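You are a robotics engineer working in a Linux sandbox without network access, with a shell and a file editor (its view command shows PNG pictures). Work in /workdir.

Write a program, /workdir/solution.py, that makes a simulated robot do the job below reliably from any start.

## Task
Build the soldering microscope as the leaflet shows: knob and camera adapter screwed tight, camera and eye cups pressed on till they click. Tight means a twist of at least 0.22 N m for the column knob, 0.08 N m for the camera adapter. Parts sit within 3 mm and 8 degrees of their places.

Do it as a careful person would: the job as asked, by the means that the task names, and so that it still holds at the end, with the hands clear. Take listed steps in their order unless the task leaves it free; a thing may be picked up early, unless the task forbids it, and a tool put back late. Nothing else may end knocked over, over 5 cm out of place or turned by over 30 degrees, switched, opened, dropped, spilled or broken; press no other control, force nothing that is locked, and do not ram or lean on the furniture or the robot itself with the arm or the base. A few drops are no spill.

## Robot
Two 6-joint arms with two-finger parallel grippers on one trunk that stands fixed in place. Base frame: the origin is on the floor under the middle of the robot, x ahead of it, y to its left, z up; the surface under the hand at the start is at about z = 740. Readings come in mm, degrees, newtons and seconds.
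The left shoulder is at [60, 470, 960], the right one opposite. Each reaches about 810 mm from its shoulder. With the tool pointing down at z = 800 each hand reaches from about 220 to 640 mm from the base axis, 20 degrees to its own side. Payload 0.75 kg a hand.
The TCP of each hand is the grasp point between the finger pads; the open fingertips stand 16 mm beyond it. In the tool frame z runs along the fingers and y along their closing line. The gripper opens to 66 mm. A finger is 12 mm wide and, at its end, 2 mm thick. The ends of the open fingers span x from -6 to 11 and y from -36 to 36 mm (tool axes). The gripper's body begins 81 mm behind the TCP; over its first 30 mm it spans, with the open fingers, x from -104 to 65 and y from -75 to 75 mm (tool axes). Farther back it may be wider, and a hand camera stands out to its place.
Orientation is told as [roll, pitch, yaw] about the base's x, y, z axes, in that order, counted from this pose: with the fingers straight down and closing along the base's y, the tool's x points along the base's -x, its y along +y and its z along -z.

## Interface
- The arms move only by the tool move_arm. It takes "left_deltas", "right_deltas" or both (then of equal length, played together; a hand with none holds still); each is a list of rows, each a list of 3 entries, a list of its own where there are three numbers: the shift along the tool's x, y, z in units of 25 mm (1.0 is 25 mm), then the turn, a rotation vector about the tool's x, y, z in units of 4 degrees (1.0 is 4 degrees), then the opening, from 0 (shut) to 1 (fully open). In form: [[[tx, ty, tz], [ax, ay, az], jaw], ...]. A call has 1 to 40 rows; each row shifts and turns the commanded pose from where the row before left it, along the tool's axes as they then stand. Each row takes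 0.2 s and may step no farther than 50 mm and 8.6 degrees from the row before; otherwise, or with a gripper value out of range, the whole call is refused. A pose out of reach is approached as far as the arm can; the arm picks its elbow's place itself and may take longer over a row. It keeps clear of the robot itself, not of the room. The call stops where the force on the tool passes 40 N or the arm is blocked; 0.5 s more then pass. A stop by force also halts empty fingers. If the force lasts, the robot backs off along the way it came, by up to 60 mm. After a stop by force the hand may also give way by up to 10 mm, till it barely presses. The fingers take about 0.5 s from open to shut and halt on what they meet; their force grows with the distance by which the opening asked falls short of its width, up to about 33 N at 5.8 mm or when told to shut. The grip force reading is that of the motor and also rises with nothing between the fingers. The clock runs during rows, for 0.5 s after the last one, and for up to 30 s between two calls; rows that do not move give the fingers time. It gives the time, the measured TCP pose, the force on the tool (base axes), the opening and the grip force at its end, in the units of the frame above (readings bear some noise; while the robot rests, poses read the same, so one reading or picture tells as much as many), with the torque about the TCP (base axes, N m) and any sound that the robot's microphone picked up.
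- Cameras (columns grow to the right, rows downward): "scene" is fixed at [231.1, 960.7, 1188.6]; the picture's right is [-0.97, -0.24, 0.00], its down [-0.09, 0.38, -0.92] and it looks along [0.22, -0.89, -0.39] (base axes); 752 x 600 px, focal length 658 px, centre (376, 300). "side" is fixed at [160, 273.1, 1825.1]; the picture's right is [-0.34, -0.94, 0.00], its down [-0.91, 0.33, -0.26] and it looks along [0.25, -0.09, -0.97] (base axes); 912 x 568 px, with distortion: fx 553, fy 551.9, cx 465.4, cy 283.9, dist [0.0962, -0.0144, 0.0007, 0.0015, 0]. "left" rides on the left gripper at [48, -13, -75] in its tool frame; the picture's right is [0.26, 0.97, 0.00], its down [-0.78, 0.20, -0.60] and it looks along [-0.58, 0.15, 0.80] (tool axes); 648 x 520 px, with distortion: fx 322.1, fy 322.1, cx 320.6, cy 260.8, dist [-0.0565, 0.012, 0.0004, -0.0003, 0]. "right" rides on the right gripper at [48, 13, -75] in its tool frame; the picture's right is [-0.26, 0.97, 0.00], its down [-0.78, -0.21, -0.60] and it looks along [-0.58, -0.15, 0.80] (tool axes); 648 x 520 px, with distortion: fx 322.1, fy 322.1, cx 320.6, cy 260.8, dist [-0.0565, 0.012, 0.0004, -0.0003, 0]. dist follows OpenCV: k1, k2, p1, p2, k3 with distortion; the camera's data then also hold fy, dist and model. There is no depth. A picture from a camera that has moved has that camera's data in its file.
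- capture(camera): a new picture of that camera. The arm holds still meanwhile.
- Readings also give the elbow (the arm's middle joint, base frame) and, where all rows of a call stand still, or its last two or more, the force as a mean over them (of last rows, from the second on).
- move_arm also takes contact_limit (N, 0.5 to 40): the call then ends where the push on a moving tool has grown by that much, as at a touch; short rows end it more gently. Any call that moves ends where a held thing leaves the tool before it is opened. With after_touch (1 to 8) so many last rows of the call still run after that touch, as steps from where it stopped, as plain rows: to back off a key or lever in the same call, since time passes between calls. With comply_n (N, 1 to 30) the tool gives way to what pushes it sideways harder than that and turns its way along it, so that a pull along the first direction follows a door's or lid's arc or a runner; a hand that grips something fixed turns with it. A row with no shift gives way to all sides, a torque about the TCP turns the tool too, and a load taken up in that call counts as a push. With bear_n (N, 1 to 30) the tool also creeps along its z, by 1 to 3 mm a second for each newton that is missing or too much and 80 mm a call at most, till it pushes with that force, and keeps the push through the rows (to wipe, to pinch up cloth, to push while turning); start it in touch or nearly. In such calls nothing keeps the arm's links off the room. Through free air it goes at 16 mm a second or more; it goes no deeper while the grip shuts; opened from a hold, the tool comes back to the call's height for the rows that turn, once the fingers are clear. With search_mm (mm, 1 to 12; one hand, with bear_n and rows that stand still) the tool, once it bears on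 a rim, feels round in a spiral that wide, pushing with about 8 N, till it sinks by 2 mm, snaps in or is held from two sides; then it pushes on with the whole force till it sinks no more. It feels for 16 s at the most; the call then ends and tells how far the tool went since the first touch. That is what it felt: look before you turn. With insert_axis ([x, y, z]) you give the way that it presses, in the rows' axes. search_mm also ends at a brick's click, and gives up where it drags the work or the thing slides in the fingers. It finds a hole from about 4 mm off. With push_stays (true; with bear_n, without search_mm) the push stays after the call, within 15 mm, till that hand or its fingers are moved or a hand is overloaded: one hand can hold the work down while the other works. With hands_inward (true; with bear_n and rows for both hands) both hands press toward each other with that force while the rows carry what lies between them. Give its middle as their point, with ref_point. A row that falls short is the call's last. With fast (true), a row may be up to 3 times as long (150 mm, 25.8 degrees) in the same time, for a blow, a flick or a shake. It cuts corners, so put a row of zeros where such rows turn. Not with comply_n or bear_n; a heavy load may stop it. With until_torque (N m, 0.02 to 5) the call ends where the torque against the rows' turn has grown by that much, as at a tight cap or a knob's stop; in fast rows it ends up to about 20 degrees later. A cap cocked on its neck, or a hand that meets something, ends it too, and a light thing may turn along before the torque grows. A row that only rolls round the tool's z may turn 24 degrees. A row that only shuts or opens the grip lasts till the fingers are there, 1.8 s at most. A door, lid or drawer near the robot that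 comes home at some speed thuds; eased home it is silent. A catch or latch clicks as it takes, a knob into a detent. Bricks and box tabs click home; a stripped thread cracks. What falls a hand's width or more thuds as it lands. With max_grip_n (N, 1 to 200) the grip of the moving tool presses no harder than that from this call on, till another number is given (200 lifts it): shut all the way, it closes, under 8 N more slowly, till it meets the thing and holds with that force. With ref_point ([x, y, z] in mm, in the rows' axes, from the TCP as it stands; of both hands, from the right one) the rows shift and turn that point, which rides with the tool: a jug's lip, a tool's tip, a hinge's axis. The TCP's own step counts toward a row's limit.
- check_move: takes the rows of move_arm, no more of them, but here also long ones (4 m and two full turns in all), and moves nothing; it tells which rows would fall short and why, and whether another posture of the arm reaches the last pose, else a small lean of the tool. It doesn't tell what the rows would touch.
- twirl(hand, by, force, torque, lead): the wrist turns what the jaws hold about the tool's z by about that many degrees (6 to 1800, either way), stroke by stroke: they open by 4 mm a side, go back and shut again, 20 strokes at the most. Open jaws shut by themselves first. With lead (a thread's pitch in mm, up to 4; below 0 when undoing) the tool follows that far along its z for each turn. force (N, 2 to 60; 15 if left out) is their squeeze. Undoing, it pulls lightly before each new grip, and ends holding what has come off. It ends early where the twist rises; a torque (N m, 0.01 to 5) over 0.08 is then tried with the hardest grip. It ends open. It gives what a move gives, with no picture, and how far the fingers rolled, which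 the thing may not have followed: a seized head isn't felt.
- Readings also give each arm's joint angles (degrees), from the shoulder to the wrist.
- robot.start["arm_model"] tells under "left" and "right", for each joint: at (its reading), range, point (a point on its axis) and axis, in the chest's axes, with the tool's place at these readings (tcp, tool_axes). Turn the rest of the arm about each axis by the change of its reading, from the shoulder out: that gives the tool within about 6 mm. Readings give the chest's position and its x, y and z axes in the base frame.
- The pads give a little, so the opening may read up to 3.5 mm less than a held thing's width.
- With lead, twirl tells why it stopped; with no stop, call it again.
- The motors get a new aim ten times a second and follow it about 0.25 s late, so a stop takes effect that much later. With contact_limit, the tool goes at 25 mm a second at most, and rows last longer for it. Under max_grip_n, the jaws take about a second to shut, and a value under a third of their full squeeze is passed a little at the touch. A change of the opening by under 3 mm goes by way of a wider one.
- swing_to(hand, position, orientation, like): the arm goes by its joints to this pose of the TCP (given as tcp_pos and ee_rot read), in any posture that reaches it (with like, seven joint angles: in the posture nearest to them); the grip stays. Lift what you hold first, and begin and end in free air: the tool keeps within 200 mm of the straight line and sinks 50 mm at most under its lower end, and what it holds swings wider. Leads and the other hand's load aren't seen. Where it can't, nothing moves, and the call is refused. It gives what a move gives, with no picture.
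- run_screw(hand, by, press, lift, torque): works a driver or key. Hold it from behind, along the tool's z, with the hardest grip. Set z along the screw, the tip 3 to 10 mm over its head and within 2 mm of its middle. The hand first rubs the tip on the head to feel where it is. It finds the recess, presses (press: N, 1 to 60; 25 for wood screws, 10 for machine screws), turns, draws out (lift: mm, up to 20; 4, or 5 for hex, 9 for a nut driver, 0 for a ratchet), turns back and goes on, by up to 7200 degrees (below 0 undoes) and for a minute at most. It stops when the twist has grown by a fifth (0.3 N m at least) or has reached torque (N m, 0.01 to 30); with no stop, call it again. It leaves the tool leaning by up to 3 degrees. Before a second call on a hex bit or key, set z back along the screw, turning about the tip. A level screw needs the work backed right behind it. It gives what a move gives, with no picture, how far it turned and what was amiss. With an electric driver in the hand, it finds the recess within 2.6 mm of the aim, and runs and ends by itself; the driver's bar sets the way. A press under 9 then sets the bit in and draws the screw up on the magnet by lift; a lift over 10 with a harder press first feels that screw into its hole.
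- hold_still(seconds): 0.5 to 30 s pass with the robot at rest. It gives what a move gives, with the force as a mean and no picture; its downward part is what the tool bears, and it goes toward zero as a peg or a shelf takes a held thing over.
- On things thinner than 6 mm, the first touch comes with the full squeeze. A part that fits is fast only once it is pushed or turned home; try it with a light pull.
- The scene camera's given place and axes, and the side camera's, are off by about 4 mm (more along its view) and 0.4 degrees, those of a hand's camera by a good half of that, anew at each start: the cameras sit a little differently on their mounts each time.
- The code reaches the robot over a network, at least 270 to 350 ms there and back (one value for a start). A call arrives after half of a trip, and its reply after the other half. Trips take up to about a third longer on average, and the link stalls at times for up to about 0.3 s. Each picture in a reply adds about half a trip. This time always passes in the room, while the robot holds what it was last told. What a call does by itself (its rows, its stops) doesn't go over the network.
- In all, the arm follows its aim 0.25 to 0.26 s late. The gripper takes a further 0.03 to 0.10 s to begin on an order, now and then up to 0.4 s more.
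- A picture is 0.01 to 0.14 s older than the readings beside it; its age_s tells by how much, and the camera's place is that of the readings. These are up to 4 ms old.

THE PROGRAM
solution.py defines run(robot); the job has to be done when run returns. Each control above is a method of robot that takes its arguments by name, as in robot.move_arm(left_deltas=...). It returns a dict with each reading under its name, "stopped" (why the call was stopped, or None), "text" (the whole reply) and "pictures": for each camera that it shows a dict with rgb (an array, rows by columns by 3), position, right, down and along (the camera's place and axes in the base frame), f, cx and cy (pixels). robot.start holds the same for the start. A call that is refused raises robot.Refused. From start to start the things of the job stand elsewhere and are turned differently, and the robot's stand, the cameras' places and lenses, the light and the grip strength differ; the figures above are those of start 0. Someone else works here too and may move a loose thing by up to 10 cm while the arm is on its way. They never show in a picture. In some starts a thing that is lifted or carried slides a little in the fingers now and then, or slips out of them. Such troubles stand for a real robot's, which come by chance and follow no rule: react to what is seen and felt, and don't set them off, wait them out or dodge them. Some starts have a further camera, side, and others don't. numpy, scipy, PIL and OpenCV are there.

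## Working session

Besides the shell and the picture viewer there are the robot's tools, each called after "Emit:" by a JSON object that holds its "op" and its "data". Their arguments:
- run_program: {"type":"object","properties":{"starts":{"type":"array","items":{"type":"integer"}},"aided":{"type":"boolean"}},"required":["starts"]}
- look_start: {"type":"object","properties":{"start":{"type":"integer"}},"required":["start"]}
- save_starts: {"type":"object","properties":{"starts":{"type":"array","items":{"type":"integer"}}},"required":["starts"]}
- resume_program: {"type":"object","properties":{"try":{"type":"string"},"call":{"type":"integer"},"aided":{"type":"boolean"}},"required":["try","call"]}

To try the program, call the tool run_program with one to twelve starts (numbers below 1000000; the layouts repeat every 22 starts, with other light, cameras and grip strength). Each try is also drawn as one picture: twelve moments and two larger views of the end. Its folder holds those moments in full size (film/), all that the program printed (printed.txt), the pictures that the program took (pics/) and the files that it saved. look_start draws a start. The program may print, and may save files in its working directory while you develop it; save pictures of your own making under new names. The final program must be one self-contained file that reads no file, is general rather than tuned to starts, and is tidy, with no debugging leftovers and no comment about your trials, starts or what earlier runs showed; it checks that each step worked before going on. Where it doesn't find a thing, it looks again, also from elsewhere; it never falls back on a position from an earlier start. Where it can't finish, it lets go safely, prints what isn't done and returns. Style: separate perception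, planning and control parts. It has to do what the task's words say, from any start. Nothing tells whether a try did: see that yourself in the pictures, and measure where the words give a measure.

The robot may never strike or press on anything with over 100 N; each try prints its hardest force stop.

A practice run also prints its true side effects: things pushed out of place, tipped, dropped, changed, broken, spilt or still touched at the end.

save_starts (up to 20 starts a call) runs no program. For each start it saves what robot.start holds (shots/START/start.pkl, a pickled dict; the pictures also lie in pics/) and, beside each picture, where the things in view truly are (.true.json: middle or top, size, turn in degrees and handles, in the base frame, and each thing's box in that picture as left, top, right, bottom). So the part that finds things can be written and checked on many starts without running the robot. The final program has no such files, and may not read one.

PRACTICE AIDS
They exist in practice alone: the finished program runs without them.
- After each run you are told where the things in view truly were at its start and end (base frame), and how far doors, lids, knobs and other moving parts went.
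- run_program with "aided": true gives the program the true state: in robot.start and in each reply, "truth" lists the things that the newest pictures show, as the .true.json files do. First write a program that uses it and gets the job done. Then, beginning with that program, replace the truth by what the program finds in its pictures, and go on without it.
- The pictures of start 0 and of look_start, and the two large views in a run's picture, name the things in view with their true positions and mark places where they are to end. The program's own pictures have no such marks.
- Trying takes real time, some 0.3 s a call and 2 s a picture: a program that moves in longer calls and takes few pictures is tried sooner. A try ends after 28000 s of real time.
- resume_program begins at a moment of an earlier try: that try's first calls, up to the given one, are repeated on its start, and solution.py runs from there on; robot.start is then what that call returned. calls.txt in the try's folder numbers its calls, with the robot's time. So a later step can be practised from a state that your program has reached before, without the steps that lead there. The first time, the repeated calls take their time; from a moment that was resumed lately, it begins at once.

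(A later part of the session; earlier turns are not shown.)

```bash
cd /workdir && wc -l src/*.py && cat src/head.py src/a_geometry.py
```

```text
   379 src/a_geometry.py
   319 src/b_models.py
   498 src/c_vision.py
   363 src/d_detect.py
   126 src/e_paths.py
   381 src/f_grasps.py
   203 src/g_control.py
   203 src/h_scene.py
    12 src/head.py
   143 src/i_handling.py
   270 src/j_fitting.py
   135 src/k_job.py
  3032 total
"""Builds the soldering microscope of the leaflet with two arms."""

import copy
import functools
import itertools
import math

import cv2
import numpy as np
from scipy.ndimage import map_coordinates
from scipy.sparse.csgraph import dijkstra
from scipy.spatial import ConvexHull
# ======================================================================================
# Geometry: poses, solids and the arm's kinematics
# ======================================================================================

UP = np.array([0.0, 0.0, 1.0])


def rot_x(deg):
    c, s = math.cos(math.radians(deg)), math.sin(math.radians(deg))
    return np.array([[1, 0, 0], [0, c, -s], [0, s, c]])


def rot_y(deg):
    c, s = math.cos(math.radians(deg)), math.sin(math.radians(deg))
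    return np.array([[c, 0, s], [0, 1, 0], [-s, 0, c]])


def rot_z(deg):
    c, s = math.cos(math.radians(deg)), math.sin(math.radians(deg))
    return np.array([[c, -s, 0], [s, c, 0], [0, 0, 1]])


def turns_about(axis, degrees):
    """Rotation matrices about one axis by many angles."""
    x, y, z = axis
    cross, angles = np.array([[0, -z, y], [z, 0, -x], [-y, x, 0]]), np.radians(degrees)[..., None, None]
    return np.eye(3) + np.sin(angles) * cross + (1 - np.cos(angles)) * (cross @ cross)


def rot_vec(vector):
    """Rotation matrix of a rotation vector in degrees."""
    return cv2.Rodrigues(np.radians(np.asarray(vector, float)))[0]


def vec_of(rotation):
    """Rotation vector in degrees of a rotation matrix."""
    return np.degrees(cv2.Rodrigues(np.ascontiguousarray(rotation, float))[0].ravel())


def unit(v):
    v = np.asarray(v, float)
    return v / np.maximum(np.linalg.norm(v, axis=-1, keepdims=True), 1e-12)


def norm(v):
    return float(np.linalg.norm(v))


def limited(v, length):
    """A vector, shortened to some length if it is longer."""
    return v * length / max(norm(v), length)


def angle_between(a, b):
    return math.degrees(math.acos(np.clip(unit(a) @ unit(b), -1, 1)))


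def wrap(deg, period=360.0):
    return (deg + period / 2) % period - period / 2


def swing(a, b):
    """Smallest rotation that takes direction a to direction b."""
    axis = np.cross(a, b)
    if norm(axis) < 1e-9:
        axis = np.cross(a, [0.6, 0.8, 0.013])
    return rot_vec(unit(axis) * angle_between(a, b))


def pose(position=(0, 0, 0), rotation=None):
    T = np.eye(4)
    T[:3, 3] = position
    if rotation is not None:
        T[:3, :3] = rotation
    return T


def inverse(T):
    return pose(-T[:3, :3].T @ T[:3, 3], T[:3, :3].T)


def apply(T, points):
    return np.asarray(points, float) @ T[:3, :3].T + T[:3, 3]


def carried(poses, points):
    """Some points as each of many poses places them: (poses, points, 3)."""
    return np.c_[points, np.ones(len(points))].astype(np.float32) @ poses[:, :3].transpose(0, 2, 1).astype(np.float32)


def shifted(T, offset):
    return pose(T[:3, 3] + offset, T[:3, :3])


def nudged(T, twist):
    """T shifted by twist[:3] (mm) and turned about its origin by twist[3:] (degrees), base axes."""
    return pose(T[:3, 3] + twist[:3], rot_vec(twist[3:6]) @ T[:3, :3])


def twist_between(A, B):
    """The twist that nudges pose A to pose B."""
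    return np.r_[B[:3, 3] - A[:3, 3], vec_of(B[:3, :3] @ A[:3, :3].T)]


def turned_about(T, point, rotation):
    return pose(point + rotation @ (T[:3, 3] - point), rotation @ T[:3, :3])


def yaw_of(T):
    return math.degrees(math.atan2(T[1, 0] - T[0, 1], T[0, 0] + T[1, 1]))


def tube(r, z0, z1, colour, bore=0.0, at=(0, 0, 0), turn=None, top=None):
    """A cylinder or tube along z of a frame placed by `at` and `turn`."""
    frame = pose(at, turn) @ pose((0, 0, (z0 + z1) / 2))
    return [(False, frame, (r, bore, (z1 - z0) / 2), colour, top or colour)]


def box(x, y, z, colour, at=(0, 0, 0), turn=None, top=None):
    """A box that spans the ranges x, y and z of a frame placed by `at` and `turn`."""
    spans = np.array([x, y, z], float)
    frame = pose(at, turn) @ pose(spans.mean(1))
    return [(True, frame, np.abs(spans[:, 1] - spans[:, 0]) / 2, colour, top or colour)]


def slab(x, y, z, r, colour, top=None):
    """A box whose upright edges are rounded."""
    pieces = box((x[0] + r, x[1] - r), y, z, colour, top=top)
    pieces += box(x, (y[0] + r, y[1] - r), z, colour, top=top)
    for cx in (x[0] + r, x[1] - r):
        for cy in (y[0] + r, y[1] - r):
            pieces += tube(r, z[0], z[1], colour, at=(cx, cy, 0), top=top)
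    return pieces


class Solid:
    """A union of boxes and tubes, with the colours of their sides and tops."""

    def __init__(self, is_box, frames, sizes, sides, tops):
        self.is_box, self.frames, self.sizes = is_box, frames, sizes
        self.sides, self.tops = sides, tops
        self.half = np.where(is_box[:, None], sizes, sizes[:, [0, 0, 2]])
        self.reach = np.where(is_box, np.linalg.norm(sizes, axis=1), np.hypot(sizes[:, 0], sizes[:, 2]))

    @staticmethod
    def of(pieces):
        columns = list(zip(*pieces))
        return Solid(np.array(columns[0], bool), *(np.array(c, float) for c in columns[1:]))

    @staticmethod
    def union(solids):
        return Solid(*(np.concatenate(c) for c in zip(*(s.columns() for s in solids))))

    def columns(self):
        return self.is_box, self.frames, self.sizes, self.sides, self.tops

    def __len__(self):
        return len(self.is_box)

    def placed(self, T):
        return Solid(self.is_box, T @ self.frames, self.sizes, self.sides, self.tops)

    def subset(self, keep):
        return Solid(*(c[keep] for c in self.columns()))

    def bounding_planes(self):
        """For each piece, the planes of the box round it."""
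        normals = np.concatenate([self.frames[:, :3, :3], -self.frames[:, :3, :3]], 2).transpose(0, 2, 1)
        offsets = -np.einsum("mpi,mi->mp", normals, self.frames[:, :3, 3]) - np.tile(self.half, 2)
        return list(np.concatenate([normals, offsets[..., None]], 2))

    def local(self, points):
        """Points in the frame of each piece: (pieces, points, 3)."""
        return (points[None] - self.frames[:, None, :3, 3]) @ self.frames[:, :3, :3]

    def piece_distances(self, points):
        """Signed distance of each point from each piece: (pieces, points)."""
        p = np.abs(self.local(points))
        gap = p - self.sizes[:, None]
        round_ = ~self.is_box
        radius = np.hypot(p[round_, :, 0], p[round_, :, 1])
        bore = self.sizes[round_, 1:2]
        gap[round_, :, 0] = radius - self.sizes[round_, 0:1]
        gap[round_, :, 1] = np.where(bore > 0, bore - radius, -1e3)
        outside = np.maximum(gap, 0)
        return np.sqrt(np.einsum("mnk,mnk->mn", outside, outside)) + np.minimum(gap.max(2), 0)

    def distance(self, points, limit=60.0):
        """Signed distance of each point from the solid, cut off at limit."""
        low, high = points.min(0), points.max(0)
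        extent = np.einsum("mij,mj->mi", np.abs(self.frames[:, :3, :3]), self.half) + limit
        centres = self.frames[:, :3, 3]
        near = ((centres + extent > low) & (centres - extent < high)).all(1)
        if not near.any():
            return np.full(len(points), limit)
        return np.minimum(self.subset(near).piece_distances(points).min(0), limit)

    def cast(self, origin, rays):
        """First hit of unit rays: depth (inf for none), piece and outward normal."""
        count = len(rays)
        depth, piece, normal = np.full(count, np.inf), np.full(count, -1), np.zeros((count, 3))
        towards = self.frames[:, :3, 3] - origin
        ahead = towards @ rays.T
        miss = (towards ** 2).sum(1)[:, None] - ahead ** 2
        m, n = np.nonzero((miss < self.reach[:, None] ** 2) & (ahead > -self.reach[:, None]))
        if not len(m):
            return depth, piece, normal
        axes = self.frames[m, :3, :3]
        o = np.einsum("mi,mij->mj", -towards, self.frames[:, :3, :3])[m]
        d = np.einsum("ni,nij->nj", rays[n], axes)
        d[np.abs(d) < 1e-9] = 1e-9
        size, is_box = self.sizes[m], self.is_box[m]
        margin = size / np.abs(d)
        enter, leave = -o / d - margin, -o / d + margin
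        a = d[:, 0] ** 2 + d[:, 1] ** 2
        middle = -(o[:, 0] * d[:, 0] + o[:, 1] * d[:, 1]) / a
        closest = o[:, 0] ** 2 + o[:, 1] ** 2 - a * middle ** 2
        outer = np.sqrt(np.maximum(size[:, 0] ** 2 - closest, 0) / a)
        inner = np.sqrt(np.maximum(size[:, 1] ** 2 - closest, 0) / a)
        enter[~is_box, :2] = (middle - outer)[~is_box, None]
        leave[~is_box, :2] = (middle + outer)[~is_box, None]
        face, t = enter.argmax(1), enter.max(1)
        in_bore = ~is_box & (np.abs(t - middle) < inner)
        t = np.where(in_bore, middle + inner, t)
        hit = np.nonzero((t < leave.min(1)) & (t > 1.0))[0]
        hit = hit[np.argsort(-t[hit])]
        chosen = np.full(count, -1)
        chosen[n[hit]] = hit
        seen = chosen >= 0
        k = chosen[seen]
        local = -np.sign(d[k]) * np.eye(3)[face[k]]
        curved = ~is_box[k] & ((face[k] < 2) | in_bore[k])
        radial = unit((o[k] + d[k] * t[k, None]) * [1, 1, 0]) * np.where(in_bore[k], -1, 1)[:, None]
        local[curved] = radial[curved]
        depth[seen], piece[seen] = t[k], m[k]
        normal[seen] = np.einsum("nij,nj->ni", axes[k], local)
        return depth, piece, normal

    def outline(self, eye, spacings):
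        """Points on the edges and, seen from eye, on the contours: piece, scaled place, tangent."""
        pieces, places, tangents = [], [], []

        def add(index, place, tangent):
            pieces.append(np.full(len(place), index))
            places.append(place)
            tangents.append(np.broadcast_to(tangent, place.shape))

        def along(half, spacing):
            count = int(np.clip(2 * half / spacing, 1, 60))
            return (np.arange(count) + 0.5) / count * 2 - 1

        eyes = self.local(np.asarray(eye)[None])[:, 0]
        for index, (is_box, size, spacing) in enumerate(zip(self.is_box, self.sizes, spacings)):
            if is_box:
                for axis in range(3):
                    if size[axis] < spacing / 2:
                        continue
                    run = along(size[axis], spacing)
                    place = np.empty((4, len(run), 3))
                    place[:, :, axis] = run
                    place[:, :, (axis + 1) % 3] = [[1], [1], [-1], [-1]]
                    place[:, :, (axis + 2) % 3] = [[1], [-1], [1], [-1]]
                    add(index, place.reshape(-1, 3), np.eye(3)[axis])
                continue
            for share in (1.0, size[1] / size[0])[:1 + int(size[1] > 0)]:
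                count = int(np.clip(2 * math.pi * size[0] * share / spacing, 10, 72))
                turn = np.arange(count) * (2 * math.pi / count)
                c, s = np.cos(turn), np.sin(turn)
                for end in (1.0, -1.0) if size[2] > 0.3 else (1.0,):
                    add(index, np.stack([c * share, s * share, 0 * c + end], 1), np.stack([-s, c, 0 * c], 1))
            distance = math.hypot(*eyes[index, :2])
            if distance > size[0] and size[2] > spacing / 3:
                run = along(size[2], spacing)
                for sign in (1, -1):
                    turn = math.atan2(eyes[index, 1], eyes[index, 0]) + sign * math.acos(size[0] / distance)
                    add(index, np.stack([0 * run + math.cos(turn), 0 * run + math.sin(turn), run], 1), UP)
        return np.concatenate(pieces), np.concatenate(places), np.concatenate(tangents)

    def points_at(self, piece, place):
        frames = self.frames[piece]
        return np.einsum("nij,nj->ni", frames[:, :3, :3], place * self.half[piece]) + frames[:, :3, 3]

    def skin(self, spacing):
        """Points spread over the edges and flanks of the solid."""
        points = [self.points_at(*self.outline(eye, [spacing] * len(self))[:2])
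                  for eye in ([900, 0, 0], [0, 900, 0], [640, 640, 0], [640, -640, 0])]
        points = np.concatenate(points)
        points = points[self.distance(points) > -0.3]
        return points[np.unique(np.round(points / (0.7 * spacing)), axis=0, return_index=True)[1]]


class Field:
    """The distance from solids, up to 25 mm, on a grid, for rating many poses at once."""

    def __init__(self, low, high, cell):
        self.low, self.cell = np.array(low, np.float32), cell
        self.grid = np.full(np.ceil((high - self.low) / cell).astype(int), 125, np.int8)

    def plus(self, solid):
        """This field with a further solid in it."""
        field = copy.deepcopy(self)
        extents = np.einsum("mij,mj->mi", np.abs(solid.frames[:, :3, :3]), solid.half) + 25
        for index, (centre, extent) in enumerate(zip(solid.frames[:, :3, 3], extents)):
            first, last = (np.clip(np.ceil((centre + sign * extent - self.low) / self.cell), 0, self.grid.shape).astype(int)
                           for sign in (-1, 1))
            for x in range(first[0], last[0], 16):
                window = np.s_[x:min(x + 16, last[0]), first[1]:last[1], first[2]:last[2]]
                cells = np.mgrid[window]
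                distances = solid.subset([index]).piece_distances(cells.reshape(3, -1).T * self.cell + self.low)
                field.grid[window] = np.clip(np.rint(5 * distances.reshape(cells.shape[1:])), -100, field.grid[window])
        return field

    def coarse(self, points):
        cells = ((points - self.low) / self.cell + 0.5).astype(np.int32)
        return self.grid.take(np.ravel_multi_index(np.moveaxis(cells, -1, 0), self.grid.shape, mode="clip")) / np.float32(5)

    def fine(self, points):
        cells = np.moveaxis((points - self.low) / self.cell, -1, 0)
        return map_coordinates(self.grid, cells, np.float32, order=1, mode="nearest") / 5


HANDS = ("left", "right")
SIDE = {"left": 1.0, "right": -1.0}
OTHER = {"left": "right", "right": "left"}
TOOL_DOWN = np.diag([-1.0, 1.0, -1.0])
UPPER_ARM, FOREARM, WRIST_TO_TCP = np.array([60.0, 0.0, 300.0]), 300.0, 199.7
JOINT_LOW = np.array([-175.0, -104.0, 2.0, -175.0, -105.0, -175.0])
JOINT_HIGH = np.array([175.0, 70.0, 178.0, 175.0, 126.0, 175.0])


def shoulder(hand):
    return np.array([60.0, 470.0 * SIDE[hand], 960.0])


def chain(hand, q):
    """Tool pose, a point on each joint's axis and each axis, for one set of joint angles or many."""
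    about_z, about_y = turns_about(-SIDE[hand] * UP, q[..., [0, 3, 5]]), turns_about((0, 1, 0), q[..., [1, 2, 4]])
    base = about_z[..., 0, :, :]
    upper = base @ about_y[..., 0, :, :]
    fore = upper @ about_y[..., 1, :, :]
    rolled = fore @ about_z[..., 1, :, :]
    T = np.tile(np.eye(4), q.shape[:-1] + (1, 1))
    T[..., :3, :3] = rolled @ about_y[..., 2, :, :] @ about_z[..., 2, :, :]
    elbow = shoulder(hand) + upper @ UPPER_ARM
    root, wrist = shoulder(hand) + 0 * elbow, elbow + fore[..., 2] * FOREARM
    T[..., :3, 3] = wrist + T[..., :3, 2] * WRIST_TO_TCP
    axes = np.stack([base[..., 2], base[..., 1], base[..., 1], fore[..., 2], rolled[..., 1], T[..., :3, 2]], -2)
    axes[..., [0, 3, 5], :] *= -SIDE[hand]
    return T, np.stack([root, root, elbow, wrist, wrist, wrist], -2), axes


def forward(hand, q):
    return chain(hand, q)[0]


def gravity_loads(hand, q):
    """Gravity's torque on the four middle joints, each as a share of its greatest."""
    T, points, axes = chain(hand, q)
    gripper, elbow = T[..., :3, :] @ (-10, 0, -115, 1), points[..., 2, :]
    fore = (elbow + points[..., 3, :]) / 2
    levers = np.stack([(gripper + fore + elbow) / 3, (gripper + fore) / 2, gripper, gripper], -2) - points[..., 1:5, :]
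    return (axes[..., 1:5, 1] * levers[..., 0] - axes[..., 1:5, 0] * levers[..., 1]) / [480, 270, 85, 85]


def joints_for(hand, T):
    """Joint angles, elbow up and wrist bent forward, for one tool pose or many; NaN beyond the arm's length."""
    s, upper = -SIDE[hand], math.hypot(UPPER_ARM[0], UPPER_ARM[2])
    x, y, z = np.moveaxis(T[..., :3, 3] - T[..., :3, 2] * WRIST_TO_TCP - shoulder(hand), -1, 0)
    r = np.hypot(x, y)
    d = np.hypot(r, z)
    d = np.where((d > 120) & (d < upper + FOREARM), d, np.nan)
    azimuth, lean = np.arctan2(y, x), np.arctan2(r, z)
    lift = lean - np.arccos((upper ** 2 + d * d - FOREARM ** 2) / (2 * upper * d)) - math.atan2(UPPER_ARM[0], UPPER_ARM[2])
    pitch = lean + np.arccos((FOREARM ** 2 + d * d - upper ** 2) / (2 * FOREARM * d))
    ca, sa, cp, sp = (f(angle)[..., None] for angle in (azimuth, pitch) for f in (np.cos, np.sin))
    outward, across = ca * T[..., 0, :3] + sa * T[..., 1, :3], ca * T[..., 1, :3] - sa * T[..., 0, :3]
    under, along = cp * outward - sp * T[..., 2, :3], sp * outward + cp * T[..., 2, :3]
    return np.degrees(np.stack([s * azimuth, lift, pitch - lift, s * np.arctan2(across[..., 2], under[..., 2]),
                                np.arccos(np.clip(along[..., 2], -1, 1)), s * np.arctan2(along[..., 1], -along[..., 0])], -1))
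```

```bash
cd /workdir && cat src/b_models.py
```

```text
# ======================================================================================
# Models: the kit, the robot's hand and the known world (mm; a part's z is its axis)
# ======================================================================================

MIRROR = (math.nan,) * 3
BLACK, WHITE, GREEN, WOOD = (62, 62, 68), (228, 228, 228), (79, 150, 127), (175, 169, 156)
BLUE, YELLOW, RED, BRASS = (50, 125, 215), (205, 160, 40), (200, 75, 65), (170, 140, 50)
BROWN, GLASS, NAVY, GREY = (100, 75, 50), (45, 47, 55), (55, 70, 130), (95, 95, 95)
TABLE_Z, MAT_X, MAT_Y, MAT_TOP = 740.0, (-163.0, 157.0), 400.0, 9.0
BENCH_X, BENCH_Y, BASE_X, BASE_Y = (-208.0, 590.0), 595.0, (-87.5, 131.3), 84.3
BASE_TOP, COLUMN_X, WASHER_PROPS = 27.2, 98.0, 7.0


def disc(r, z, colour, x=0.0):
    return tube(r, z, z + 0.05, colour, at=(x, 0, 0))


def drum(r, z0, z1, colour, bevels, **place):
    """A cylinder whose lower and upper rim are bevelled."""
    pieces = tube(r, z0 + bevels[0], z1 - bevels[1], colour, **place)
    for bevel, span in zip(bevels, ((z0, z0 + bevels[0] + 1), (z1 - bevels[1] - 1, z1))):
        pieces += tube(r - bevel, *span, colour, **place) if bevel else []
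    return pieces


class Kind:
    """A kind of thing: its shape, the turn after which it looks alike, whether it fits upside down too, and where."""

    def __init__(self, name, pieces, period=0.0, reversible=False, mouth=(0, 0, 0)):
        self.name, self.solid, self.period, self.reversible = name, Solid.of(pieces), period, reversible
        self.mouth, self.skin = np.array(mouth, float), self.solid.skin(5.0)
        self.middle = (self.skin.min(0) + self.skin.max(0)) / 2
        self.radius = float(np.linalg.norm(self.skin - self.middle, axis=1).max())
        a, b, c = self.solid.sizes.T
        volumes = np.where(self.solid.is_box, 4 * a * b, math.pi * (a * a - b * b)) * c
        self.centre, self.weight = volumes @ self.solid.frames[:, :3, 3] / volumes.sum(), 2e-5 * volumes.sum()

    @property
    def is_round(self):
        return self.period == 0

    def difference(self, a, b):
        """How far apart, at most, two poses put the points of the thing."""
        return np.linalg.norm(apply(a, self.skin) - apply(b, self.skin), axis=1).max()

    def rests(self):
        """The rotations in which the thing rests on a level surface, the upright one first."""
        points, downs = self.solid.skin(2.0) - self.centre, [-UP]
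        hull = ConvexHull(points)
        points, facets = points[hull.vertices], hull.equations
        ring = np.array([rot_z(turn) @ rot_y(9) @ UP for turn in range(0, 360, 30)])
        for facet in facets[np.argsort(-facets[:, 3])]:
            down = facet[:3]
            if (points @ swing(UP, down) @ ring.T).max(0).min() > -facet[3] + (-0.1 if self.is_round else 0.2):
                if self.is_round:
                    down = np.array([math.hypot(*down[:2]), 0, down[2]])
                down = -np.abs(down) if self.reversible else down
                if min(angle_between(down, other) for other in downs) > 35:
                    downs.append(down)
        return [np.eye(3)] + [swing(down, -UP) for down in downs[1:]]


def stand_pieces():
    outline, column = (BASE_X, (-BASE_Y, BASE_Y)), (COLUMN_X, 0, 0)
    pieces = slab(*outline, (MAT_TOP, 23), 17.6, BLACK) + slab(*outline, (23, BASE_TOP), 17.6, WHITE)
    pieces += box((-28.5, 28.5), (-50.5, 50.5), (BASE_TOP - 0.1, BASE_TOP + 0.02), BLACK)
    for side in (1, -1):
        pieces += tube(4, BASE_TOP, BASE_TOP + 14, MIRROR, at=(0, 69 * side, 0))
        pieces += tube(2.5, BASE_TOP, BASE_TOP + 8, MIRROR, at=(42, 34 * side, 0))
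    pieces += tube(24, BASE_TOP, 33.7, BLACK, at=column) + tube(17, 33.7, 119.4, MIRROR, at=column)
    return pieces + tube(12, 119.4, 212, MIRROR, at=column) + tube(4, 212, 218.8, MIRROR, at=column)


def focus_arm_pieces():
    pieces = tube(36.9, 0.3, 17.2, WHITE, 25.3) + tube(20.9, 0, 43.4, WHITE, 12.7, at=(COLUMN_X, 0, 0))
    pieces += box((44.6, 80.7), (-18.6, 18.6), (1.6, 38.4), WHITE) + box((28, 50), (-15.9, 15.9), (1.4, 16.7), WHITE)
    for roll in (90, -90):
        pieces += drum(17.8, 27.3, 43.9, BLACK, (0, 1.2), at=(63.1, 0, 20.7), turn=rot_x(roll))
    return pieces


def head_pieces():
    pieces = slab((-29, 29), (-51.9, 51.9), (8.7, 31.6), 10.2, WHITE) + tube(24.7, 0, 8.7, BLACK, 20.6)
    pieces += tube(11.2, 31.6, 36.8, MIRROR, at=(12, 0, 0)) + disc(7.9, 36.8, GLASS, 12)
    for side in (1, -1):
        pieces += tube(14.9, -8, 29.1, BLACK, 11.9, at=(-16.7, 33 * side, 31.6), turn=rot_y(-30))
    return pieces


MAT = Kind("mat", slab(MAT_X, (-MAT_Y, MAT_Y), (0, MAT_TOP), 8, BROWN, GREEN), period=360)
STAND = Kind("stand", stand_pieces(), period=360)
MAT_WITH_STAND = Kind("mat with stand", slab(MAT_X, (-MAT_Y, MAT_Y), (0, MAT_TOP), 8, BROWN, GREEN) + stand_pieces())
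LEAFLET = Kind("leaflet", box((0, 4), (-212, 212), (0, 305), WHITE, turn=rot_y(30))
               + box((0, 180), (-212, 212), (-4, -1), WHITE), period=360)
PLATE = Kind("stage plate", box((-28, 28), (-50, 50), (0, 9), BLUE), period=180, reversible=True)
CLIP = Kind("stage clip", tube(7, 0, 10, MIRROR, 3) + tube(7.9, 9.7, 15.3, MIRROR, top=GREY) + tube(6.9, 14, 16.3, MIRROR)
            + box((-46.1, -4), (-4.4, 4.4), (5.6, 6.4), MIRROR), period=360)
LAMP_HEAD = {"at": (3.2, 0, 50.4), "turn": rot_y(118.4)}
LAMP = Kind("spot lamp", tube(12.8, 0, 15.6, BLACK, 4.6) + tube(8.9, 15.6, 43.6, YELLOW)
            + drum(9.9, -15.6, 14.8, YELLOW, (2, 1), **LAMP_HEAD) + tube(8.5, 14.8, 14.85, MIRROR, **LAMP_HEAD), period=360)
RING_LIGHT = Kind("ring light", tube(42, 0.5, 15.4, BLACK, 23.9) + tube(19.9, 0, 23.6, BLACK, 12.7, at=(COLUMN_X, 0, 0))
                  + box((36, 83), (-13.7, 13.7), (0.5, 11.5), BLACK) + disc(5.1, 11.5, RED, 60.6),
                  period=360, mouth=(COLUMN_X, 0, 0))
LENS = Kind("guard lens", tube(22.7, 0, 10.1, BLACK) + tube(27.9, 10.1, 18.7, RED) + disc(20.9, 18.8, GLASS)
            + disc(9.3, 18.85, NAVY))
SLEEVE = Kind("spacer sleeve", tube(17.9, 0, 21.5, BRASS, 13), reversible=True)
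FOCUS_ARM = Kind("focus arm", focus_arm_pieces(), period=360, mouth=(COLUMN_X, 0, 0))
WASHER = Kind("column washer", tube(18.8, 0, 3.5, BLACK, 13.1), reversible=True)
KNOB = Kind("column knob", tube(17.7, 0, 10.1, BLACK) + drum(19.8, 10.1, 23.9, BLACK, (0, 1.9)))
ZOOM = Kind("zoom body", tube(24.4, 0, 32.3, BLACK) + tube(28.9, 32.3, 69.8, WHITE) + drum(19.8, 69.8, 78, MIRROR, (0, 1.2))
            + disc(14.8, 78, GLASS) + disc(6.7, 78.05, NAVY))
HEAD = Kind("prism head", head_pieces(), period=360)
ADAPTER = Kind("camera adapter", tube(15.5, 0, 6, MIRROR, 12) + drum(15.6, 6, 32.1, MIRROR, (0, 0.7)) + disc(12, 5.9, GLASS)
               + tube(11.5, 32.1, 37.9, BLACK) + disc(3.6, 37.9, NAVY))
CAMERA = Kind("camera", tube(16.9, 0, 7.5, BLACK, 12.2) + disc(12.2, 6.9, BLACK) + drum(22, 7, 33, BLUE, (1.5, 1.2))
              + sum((tube(22.04, z - 0.6, z + 0.6, BLACK, 21) for z in (20.2, 24.2, 28.2)), []))
EYEPIECE = Kind("eyepiece", tube(11.4, 0, 22, MIRROR) + tube(14.8, 22, 43.8, BLACK) + tube(14.85, 35.8, 38.2, YELLOW, 14)
                + drum(11.7, 43.8, 49.2, BLACK, (0, 1)) + disc(4.2, 49.2, NAVY))
CUP = Kind("eye cup", tube(17, 0, 12.9, BLACK, 12.2), reversible=True)
KIT = (PLATE, CLIP, CLIP, LAMP, LAMP, RING_LIGHT, LENS, SLEEVE, FOCUS_ARM, WASHER, KNOB, ZOOM, HEAD, ADAPTER,
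       CAMERA, EYEPIECE, EYEPIECE, CUP, CUP)
TABLE = Solid.of(box((190, 1300), (-1200, 1200), (TABLE_Z - 40, TABLE_Z), WOOD))
TRUNK = Solid.of(box((-300, 195), (-610, 610), (760, 836), BLACK) + tube(60, 836, 990, BLACK, at=(60, 470, 0))
                 + tube(60, 836, 990, BLACK, at=(60, -470, 0)))


def corners(x, y, z):
    return np.array(list(itertools.product(x, y, z)), float)


def hull_points(vertices, spacing):
    """Points spread over the convex hull of some vertices, the vertices included."""
    points = []
    for a, b, c in vertices[ConvexHull(vertices).simplices]:
        count = math.ceil(2 * max(norm(a - b), norm(b - c), norm(c - a)) / spacing)
        points += [a + (b - a) * i / count + (c - a) * j / count for i in range(count + 1) for j in range(count + 1 - i)]
    points = np.array(points)
    return np.r_[vertices, points[np.unique(np.round(points / spacing), axis=0, return_index=True)[1]]]


FULL_OPENING = 66.0
TIP_FRONT, TIP_BACK = np.array([8.38, 0.55, 17.5]), np.array([-1.59, 0.13, 16.46])
BACK_EDGE, FRONT_EDGE = np.array([-23.06, 5.91, -45.0]), np.array([16.91, 19.07, -25.0])
FINGER_HULLS = (
    np.array([TIP_FRONT, TIP_BACK, (8.4, 2, 15.5), (-1.6, 2, 15), (-25, 6, -50), (-25, 25, -50), (19, 5, -34),
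              (19, 23, -34), (-22, 7, -58), (-22, 25, -58), (19, 7, -58), (19, 25, -58)]),
    np.array([(x, y, z) for y in (6, 26.5) for x, z in ((18, -34), (28, -43), (31, -49), (30, -56), (24, -62), (0, -58))]),
    corners((-17, 24), (7, 33), (-98, -59)))
BODY_BOXES = (((-30, 31), (-75, 75), (-104, -96)), ((-28, 28), (-31, 31), (-145, -104)),
              ((-106, -28), (-23, 23), (-142, -97)), ((30, 66), (-24, 24), (-96, -72)))
FINGER_SKIN = np.concatenate([hull_points(h, s) for h, s in zip(FINGER_HULLS, (5.0, 10.0, 14.0))])
BODY_SKIN = np.concatenate([hull_points(corners(*spans), 16.0) for spans in BODY_BOXES])
FINGER_PLANES = [np.unique(ConvexHull(h).equations.round(5), axis=0) for h in FINGER_HULLS]
LINK_RADIUS = 38.0
WRIST_SKIN = np.array([rot_z(turn) @ (LINK_RADIUS, 0, z) for turn in range(0, 360, 45) for z in (-160, -185, -210)])


def both_fingers(points, opening):
    """Points of the finger on the +y side, given from its pad, for both fingers in the tool frame."""
    points = points + [0, opening / 2, 0]
    return np.r_[points, points * [1, -1, 1]]


def finger_blockers(tool, opening):
    """The fingers as convex bodies, each a set of planes in the base frame."""
    bodies = []
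    for planes, side in itertools.product(FINGER_PLANES, (1, -1)):
        normals = (planes[:, :3] * [1, side, 1]) @ tool[:3, :3].T
        bodies.append(np.c_[normals, planes[:, 3] - planes[:, 1] * opening / 2 - normals @ tool[:3, 3]])
    return bodies


def link_skin(joints, axes):
    """Points on the outside of the upper arm and the forearm, from the chains of many postures."""
    skins = []
    for first, shares in ((1, np.linspace(0.7, 1, 3)), (2, np.linspace(0.1, 1, 12))):
        a, b, across = joints[:, first, None], joints[:, first + 1, None], axes[:, first, None]
        under = np.cross(unit(b - a), across)
        skins += [a + (b - a) * shares[:, None] + LINK_RADIUS * (c * across + s * under)
                  for c, s in ((1, 0), (-1, 0), (0, 1), (0, -1), (0.7, 0.7), (-0.7, 0.7), (0.7, -0.7), (-0.7, -0.7))]
    return np.concatenate(skins, 1).astype(np.float32)


def arm_solid(hand, q, tool, opening):
    """An arm at the joint angles q with its hand at a pose; the first two pieces enclose the fingers."""
    _, elbow, wrist = chain(hand, q)[1][1:4]
    reach = opening / 2 + 33
    fingers = ((-25, 31), (-reach, reach), (-98, -30)), ((-14, 17), (10 - reach, reach - 10), (-30, 18))
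    hand_ = [box(*spans, BLACK) for spans in fingers + BODY_BOXES]
    links = [tube(LINK_RADIUS, -LINK_RADIUS, norm(b - a) + past, BLACK, at=a, turn=swing(UP, b - a))
             for a, b, past in ((shoulder(hand), elbow, LINK_RADIUS), (elbow, wrist, LINK_RADIUS), (wrist, apply(tool, -140 * UP), 0))]
    return Solid.union([Solid.of(sum(hand_, [])).placed(tool), Solid.of(sum(links, []))])


def nominal_mount(hand):
    """Pose of a hand's camera in the tool frame, by design."""
    s = SIDE[hand]
    u, _, vt = np.linalg.svd(np.array([[0.256 * s, 0.9667, 0], [-0.7757, 0.2053 * s, -0.5968],
                                       [-0.5769, 0.153 * s, 0.8024]]).T)
    return pose((47.7, -12.7 * s, -75.0), u @ vt)


def spread(shift, turn):
    """Covariance of a twist from the standard deviations of its shifts and turns."""
    return np.diag(np.r_[np.broadcast_to(shift, 3), np.broadcast_to(turn, 3)] ** 2.0 + 1e-8)


def moved_cov(cov, frame, point):
    """The covariance of a twist in a frame, as that of a twist about a point in base axes."""
    change = np.kron(np.eye(2), frame[:3, :3])
    change[:3, 3:] = np.radians(np.cross(frame[:3, :3].T, point - frame[:3, 3])).T
    return change @ cov @ change.T


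def ground_height(x, y):
    """Height of the bench, the mat or the stand's base at places in the mat's frame."""
    on_mat = (x > MAT_X[0]) & (x < MAT_X[1]) & (np.abs(y) < MAT_Y)
    return np.where((x > BASE_X[0]) & (x < BASE_X[1]) & (np.abs(y) < BASE_Y), BASE_TOP, MAT_TOP * on_mat)


class Thing:
    """A thing in the room; cov is that of a twist about its middle, None if its pose is certain."""

    def __init__(self, kind, where=None, cov=None):
        self.kind, self.pose, self.cov = kind, where, cov
        self.bearer, self.seat, self.riders = None, None, []
        self.shunned, self.is_caught = [], False

    @property
    def seated(self):
        return self.bearer is not None

    @property
    def stack(self):
        """The thing and all that bears it."""
        return [self] + (self.bearer.stack if self.seated else [])

    @property
    def solid(self):
        return self.kind.solid.placed(self.pose)

    @property
    def middle(self):
        return apply(self.pose, self.kind.middle)

    def move_to(self, where):
        for rider in self.riders:
            rider.move_to(where @ inverse(self.pose) @ rider.pose)
        self.pose = where

    def nudge(self, twist):
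        self.move_to(shifted(turned_about(self.pose, self.middle, rot_vec(twist[3:])), twist[:3]))

    def swung(self, turn):
        """The thing's pose after a turn about its mouth."""
        return self.pose @ turned_about(pose(), self.kind.mouth, rot_z(turn))

    def seat_on(self, bearer, goal):
        self.bearer, self.seat = bearer, inverse(bearer.pose) @ goal @ pose(self.kind.mouth)
        bearer.riders.append(self)

    def settle(self):
        """Brings a seated thing's pose back within the play of its seat, on which it is free to turn."""
        seat = self.bearer.pose @ self.seat
        state = inverse(seat) @ self.pose @ pose(self.kind.mouth)
        tilt = swing(UP, state[:3, 2])
        shift = np.r_[limited(state[:2, 3], 0.9), limited(state[2:3, 3], 1.2)]
        self.move_to(seat @ pose(shift, rot_vec(limited(vec_of(tilt), 2.5)) @ tilt.T @ state[:3, :3]) @ pose(-self.kind.mouth))


def is_level(thing, mat):
    """Whether a thing stands upright or upside down, all of it on one level."""
    x, y, _ = apply(inverse(mat) @ thing.pose, thing.kind.skin).T
    return abs(thing.pose[2, 2]) > 0.999 and np.ptp(ground_height(x, y)) == 0


class World:
    """What is known about the table and the things on it."""

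    def __init__(self):
        self.mat, self.stand, self.leaflet = Thing(MAT), Thing(STAND), Thing(LEAFLET)
        self.parts = [Thing(kind) for kind in KIT]
        self.clutter, self.fixtures = [], None

    def things(self):
        return [t for t in [self.mat, self.stand, self.leaflet] + self.parts if t.pose is not None]

    def seated(self):
        return [t for t in self.parts if t.seated]

    def loose(self):
        return [t for t in self.parts if t.pose is not None and not t.seated and not t.is_caught]

    def solids(self, without=()):
        return [TABLE, TRUNK] + [t.solid for t in self.things() if t not in without]

    def obstacles(self, without=()):
        return Solid.union(self.solids(without) + self.clutter)

    def loosen(self, thing, shift=2.0):
        """Lets a loose thing's pose be fitted anew, as far as what it rests on allows."""
        level = is_level(thing, self.mat.pose)
        thing.cov = spread((shift, shift, 0.3), (0.3, 0.3, 1.5 * shift)) if level else spread((shift, shift, 0.7 * shift), 1.5 * shift)

    def steady(self, shaken):
        """Lets the stand and the seated parts be fitted anew; after a touch they may have slid or turned."""
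        self.stand.cov = spread((1, 1, 0), (0, 0, 0.5)) if shaken else None
        for thing in self.seated():
            play = spread(0.3, (0.2, 0.2, 2.0 if shaken else 0.4))
            thing.cov = moved_cov(play, thing.pose @ pose(thing.kind.mouth), thing.middle)

    def map_fixtures(self):
        fixtures = self.obstacles([self.stand, *self.parts])
        self.fixtures = Field((130, -860, TABLE_Z - 8), (850, 760, TABLE_Z + 540), 4.0).plus(fixtures)

    def field(self, without=(), further=()):
        solids = [t.solid for t in [self.stand, *self.parts] if t.pose is not None and t not in without]
        return self.fixtures.plus(Solid.union(solids + list(further)))
```

```bash
cd /workdir && cat src/g_control.py
```

```text
# ======================================================================================
# Control: moving soft arms with friction to where they should be
# ======================================================================================

STILL = ([0.0, 0.0, 0.0], [0.0, 0.0, 0.0])
PLAY, PLAY_UNDER_LOAD = np.array([0.28, 0.22, 0.46, 0.16, 0.13, 0.33]), np.array([0, 0.72, 0, 0, 0, 0])
SAG = np.array([1.7, 0.7, 0.55, 0.32])
STIFFNESS = np.array([1.2, 3.0, 3.3, 0.5, 0.45, 0.17])


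def eased(length):
    """Shares of a way of `length` full rows at which rows end, with a gentle start and stop."""
    steps = np.array([0.4, 0.8] + [1.0] * max(math.ceil(length - 2.4), 0) + [0.7, 0.35, 0.15])
    return np.cumsum(steps) / steps.sum()


class Arm:
    """One arm with its gripper and camera.

    A joint stays put while its command lies within its play of it, and trails the command by that much while
    it moves. `slack` is the command less the reading, apart from the arm's sag; each move is led by the play.
    """

    def __init__(self, robot, hand):
        self.robot, self.hand = robot, hand
        self.calibration = Calibration(hand)
        self.slack, self.jaw = np.zeros(6), 1.0
        self.hold, self.partner, self.sounds = None, None, set()
        self.read(robot.start)

    def settle_on(self, T):
        """Refines the coarse joint readings so that they give the finer reading of the tool's pose."""
        for _ in range(3):
            now, points, axes = chain(self.hand, self.q)
            change = np.c_[np.radians(np.cross(axes, now[:3, 3] - points)), 3 * axes]
            gap = twist_between(now, T) * [1, 1, 1, 3, 3, 3]
            self.q = self.q + np.linalg.solve(change @ change.T + 0.02 * np.eye(6), change @ gap)

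    def read(self, reply):
        roll, pitch, yaw = reply[f"{self.hand}_ee_rot"]
        self.q = np.delete(np.array(reply[f"{self.hand}_joint angles"], float), 2)
        self.settle_on(pose(reply[f"{self.hand}_tcp_pos"], rot_z(yaw) @ rot_y(pitch) @ rot_x(roll) @ TOOL_DOWN))
        self.opening = float(reply[f"{self.hand}_opening"])
        self.force = np.array(reply[f"{self.hand}_wrist_force"], float)
        self.torque = np.array(reply[f"{self.hand}_wrist_torque"], float)
        self.stopped = reply.get("stopped")
        self.sounds.update(line for line in reply.get("text", "").lower().splitlines() if line.startswith("heard"))
        if self.hold is not None:
            self.held.pose = self.tool @ self.hold.place

    @property
    def held(self):
        return self.hold and self.hold.thing

    @property
    def tool(self):
        return self.calibration.tool(self.q)

    @property
    def solid(self):
        return arm_solid(self.hand, self.q, self.tool, self.opening)

    def picture(self):
        """A new view from the hand's camera, whose pose is still the motors' reading."""
        return View(self.robot.capture(camera=self.hand)["pictures"][self.hand])

    def play(self, q):
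        """The joints' play in one posture or many; at the shoulder it grows with the load."""
        return PLAY + PLAY_UNDER_LOAD * np.abs(gravity_loads(self.hand, q)[..., :1])

    def aim(self, command):
        """The tool pose to ask for, so that the sagging joints get a command."""
        return forward(self.hand, command - np.r_[0, SAG * gravity_loads(self.hand, command), 0])

    def send(self, commands, rest=2, wait=0, **options):
        """Plays commanded joint postures as rows, with some rows at rest before and after."""
        rows, command = [STILL] * wait, self.q + self.slack
        before = self.aim(command)
        for command in commands:
            after = self.aim(command)
            step = inverse(before) @ after
            turn = vec_of(step[:3, :3]).round(4)
            count = max(1, math.ceil(norm(step[:3, 3]) / 48), math.ceil(norm(turn) / 8.3))
            rows += [((rot_vec(-turn * k / count) @ step[:3, 3] / (25 * count)).tolist(), (turn / (4 * count)).tolist())
                     for k in range(count)]
            before = after
        rows = [[*row, self.jaw] for row in rows + [STILL] * rest]
        for first in range(0, len(rows), 40):
            reply, resting = self.robot.move_arm(**{f"{self.hand}_deltas": rows[first:first + 40]}, **options), self.partner.q
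            self.read(reply)
            self.partner.read(reply)
            self.partner.slack = self.partner.slack + resting - self.partner.q
            if self.stopped:
                break
        self.slack = np.zeros(6) if self.stopped else command - self.q
        if self.held is not None and "left the tool" in (self.stopped or ""):
            raise Setback(f"the {self.held.kind.name} slipped from the fingers")

    def lead(self, postures):
        """For each posture in turn, the slack with which each joint gets there; a joint at rest is eased."""
        slacks, before, slack = [], self.q, self.slack
        for q, play in zip(postures, self.play(postures)):
            moving = np.abs(q - before) > 0.004
            slack = np.where(moving, np.sign(q - before) * play, np.clip(slack, -0.6 * play, 0.6 * play))
            slacks.append(slack)
            before = np.where(moving, q, before)
        return np.array(slacks)

    def follow(self, postures, **options):
        """Moves through joint postures in free air."""
        start, slacks = self.q, self.lead(postures)
        self.send(postures + slacks, **options)
        if not self.stopped:
            play = self.play(postures[-1])
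            way = np.sign(slacks[-1]) * (np.abs(slacks[-1]) > 0.9 * play)
            arrived = (way != 0) & (((self.q - start) * way > 0.04) | (np.abs(postures[-1] - start) > 4))
            self.slack = np.where(arrived, way * play, np.clip(self.slack, -play, play))

    def travel(self, postures, gaps):
        """Moves along a route, the slower the less room there is."""
        tools = forward(self.hand, postures)
        steps = np.array([twist_between(a, b) for a, b in zip(tools, tools[1:])])
        rows = np.max([np.linalg.norm(steps[:, :3], axis=1) / 36, np.linalg.norm(steps[:, 3:], axis=1) / 7,
                       np.abs(np.diff(postures, axis=0)).max(1) / 8], 0)
        pace = np.clip(gaps[1:] / TRAVEL_GAP, 0.4, 1.0 if self.hold is None else 0.75)
        length = np.r_[0, np.cumsum(rows / pace + 1e-9)]
        places = eased(length[-1]) * length[-1]
        self.follow(np.array([np.interp(places, length, column) for column in postures.T]).T)

    def postures_along(self, poses):
        """Joint readings for true tool poses that lead on from where the tool is."""
        here = self.calibration.joints(self.tool)
        postures = [self.calibration.joints(T) for T in poses]
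        if here is None or any(q is None for q in postures):
            raise Setback(f"the {self.hand} arm cannot reach that far")
        return np.array(postures) + (self.q - here if np.abs(self.q - here).max() < 1 else 0)

    def line(self, goal, step):
        """Tool poses on the straight way to a goal, at most `step` mm apart."""
        start = self.tool
        twist = twist_between(start, goal)
        length = max(norm(twist[:3]), 4 * norm(twist[3:])) / step
        shares = eased(length) if length > 2 else np.array([0.45, 0.85, 1.0])
        return [nudged(start, twist * share) for share in shares]

    def glide(self, goal, step=14.0, **options):
        """Moves the tool straight to a pose through free air."""
        self.follow(self.postures_along(self.line(goal, step)), **options)

    def push(self, postures, force, **options):
        """Follows postures while in touch, with the joints wound up to exert a force at the TCP."""
        T, points, axes = chain(self.hand, self.q)
        windup = np.cross(axes, T[:3, 3] - points) @ force / 1000 / STIFFNESS
        shares = np.minimum(np.arange(1, len(postures) + 1) / min(len(postures), 3), 1)
        self.send(postures + self.lead(postures) + np.outer(shares, windup), **options)

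    def press(self, goal, force=(0, 0, 0), step=3.0, **options):
        """Moves the tool straight toward a pose while in touch."""
        self.push(self.postures_along(self.line(goal, step)), force, **options)

    def learn(self, goal, gain, free=None):
        """Corrects the slack by how far the arm has missed a goal, or only the line through it along `free`."""
        miss = twist_between(self.tool, goal)
        if free is not None:
            miss = np.r_[miss[:3] - free * (miss[:3] @ free), 0, 0, 0]
        here, there = self.postures_along([self.tool, nudged(self.tool, miss)])
        self.slack = self.slack - gain * (there - here)

    def relax(self):
        """Lets the command come back to where the arm is, so that it presses on nothing."""
        if np.abs(self.slack / self.play(self.q)).max() > 0.3:
            self.send([self.q + self.slack * share for share in (0.5, 0.15, 0.0)])

    def set_jaw(self, opening, rest=3, **options):
        self.jaw = float(np.clip(opening / FULL_OPENING, 0, 1))
        self.send([], rest=rest, **options)


class RunUp:
    """A repeatable way to bring an arm to poses along an axis.

    Each joint comes from the same side every time, and from far enough to take up its play.
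    """

    PROFILE = np.array([(1, 1), (1, 1), (1, 1), (0.85, 0.55), (0.68, 0.15), (0.5, 0), (0.32, 0), (0.16, 0), (0.05, 0), (0, 0)])

    def __init__(self, arm, goal, axis, rise=15.0):
        low, high = arm.postures_along([goal, shifted(goal, rise * axis)])
        T, points, axes = chain(arm.hand, low)
        play, self.arm, self.way = arm.play(low), arm, high - low
        side = np.sign(self.way + 0.5 * play * np.clip(np.cross(axes, T[:3, 3] - points) @ axis / 100, -1, 1))
        travel = np.maximum(side * self.way, 0)
        self.lead = side * play
        self.offsets = side * (self.PROFILE @ [travel, np.maximum(play - travel, 0)]) - self.lead
        self.offsets[:2] += 2 * self.lead

    def to(self, goal, **options):
        arm = self.arm
        end = arm.postures_along([goal])[0]
        back = float(np.clip((end + self.way - arm.q) @ self.way / (self.way @ self.way), 0, 1))
        lift = [arm.q + self.lead * lead + self.way * back * share for lead, share in ((0.6, 0.25), (1, 0.65))]
        arm.send(np.r_[lift, end + self.offsets], **options)
```

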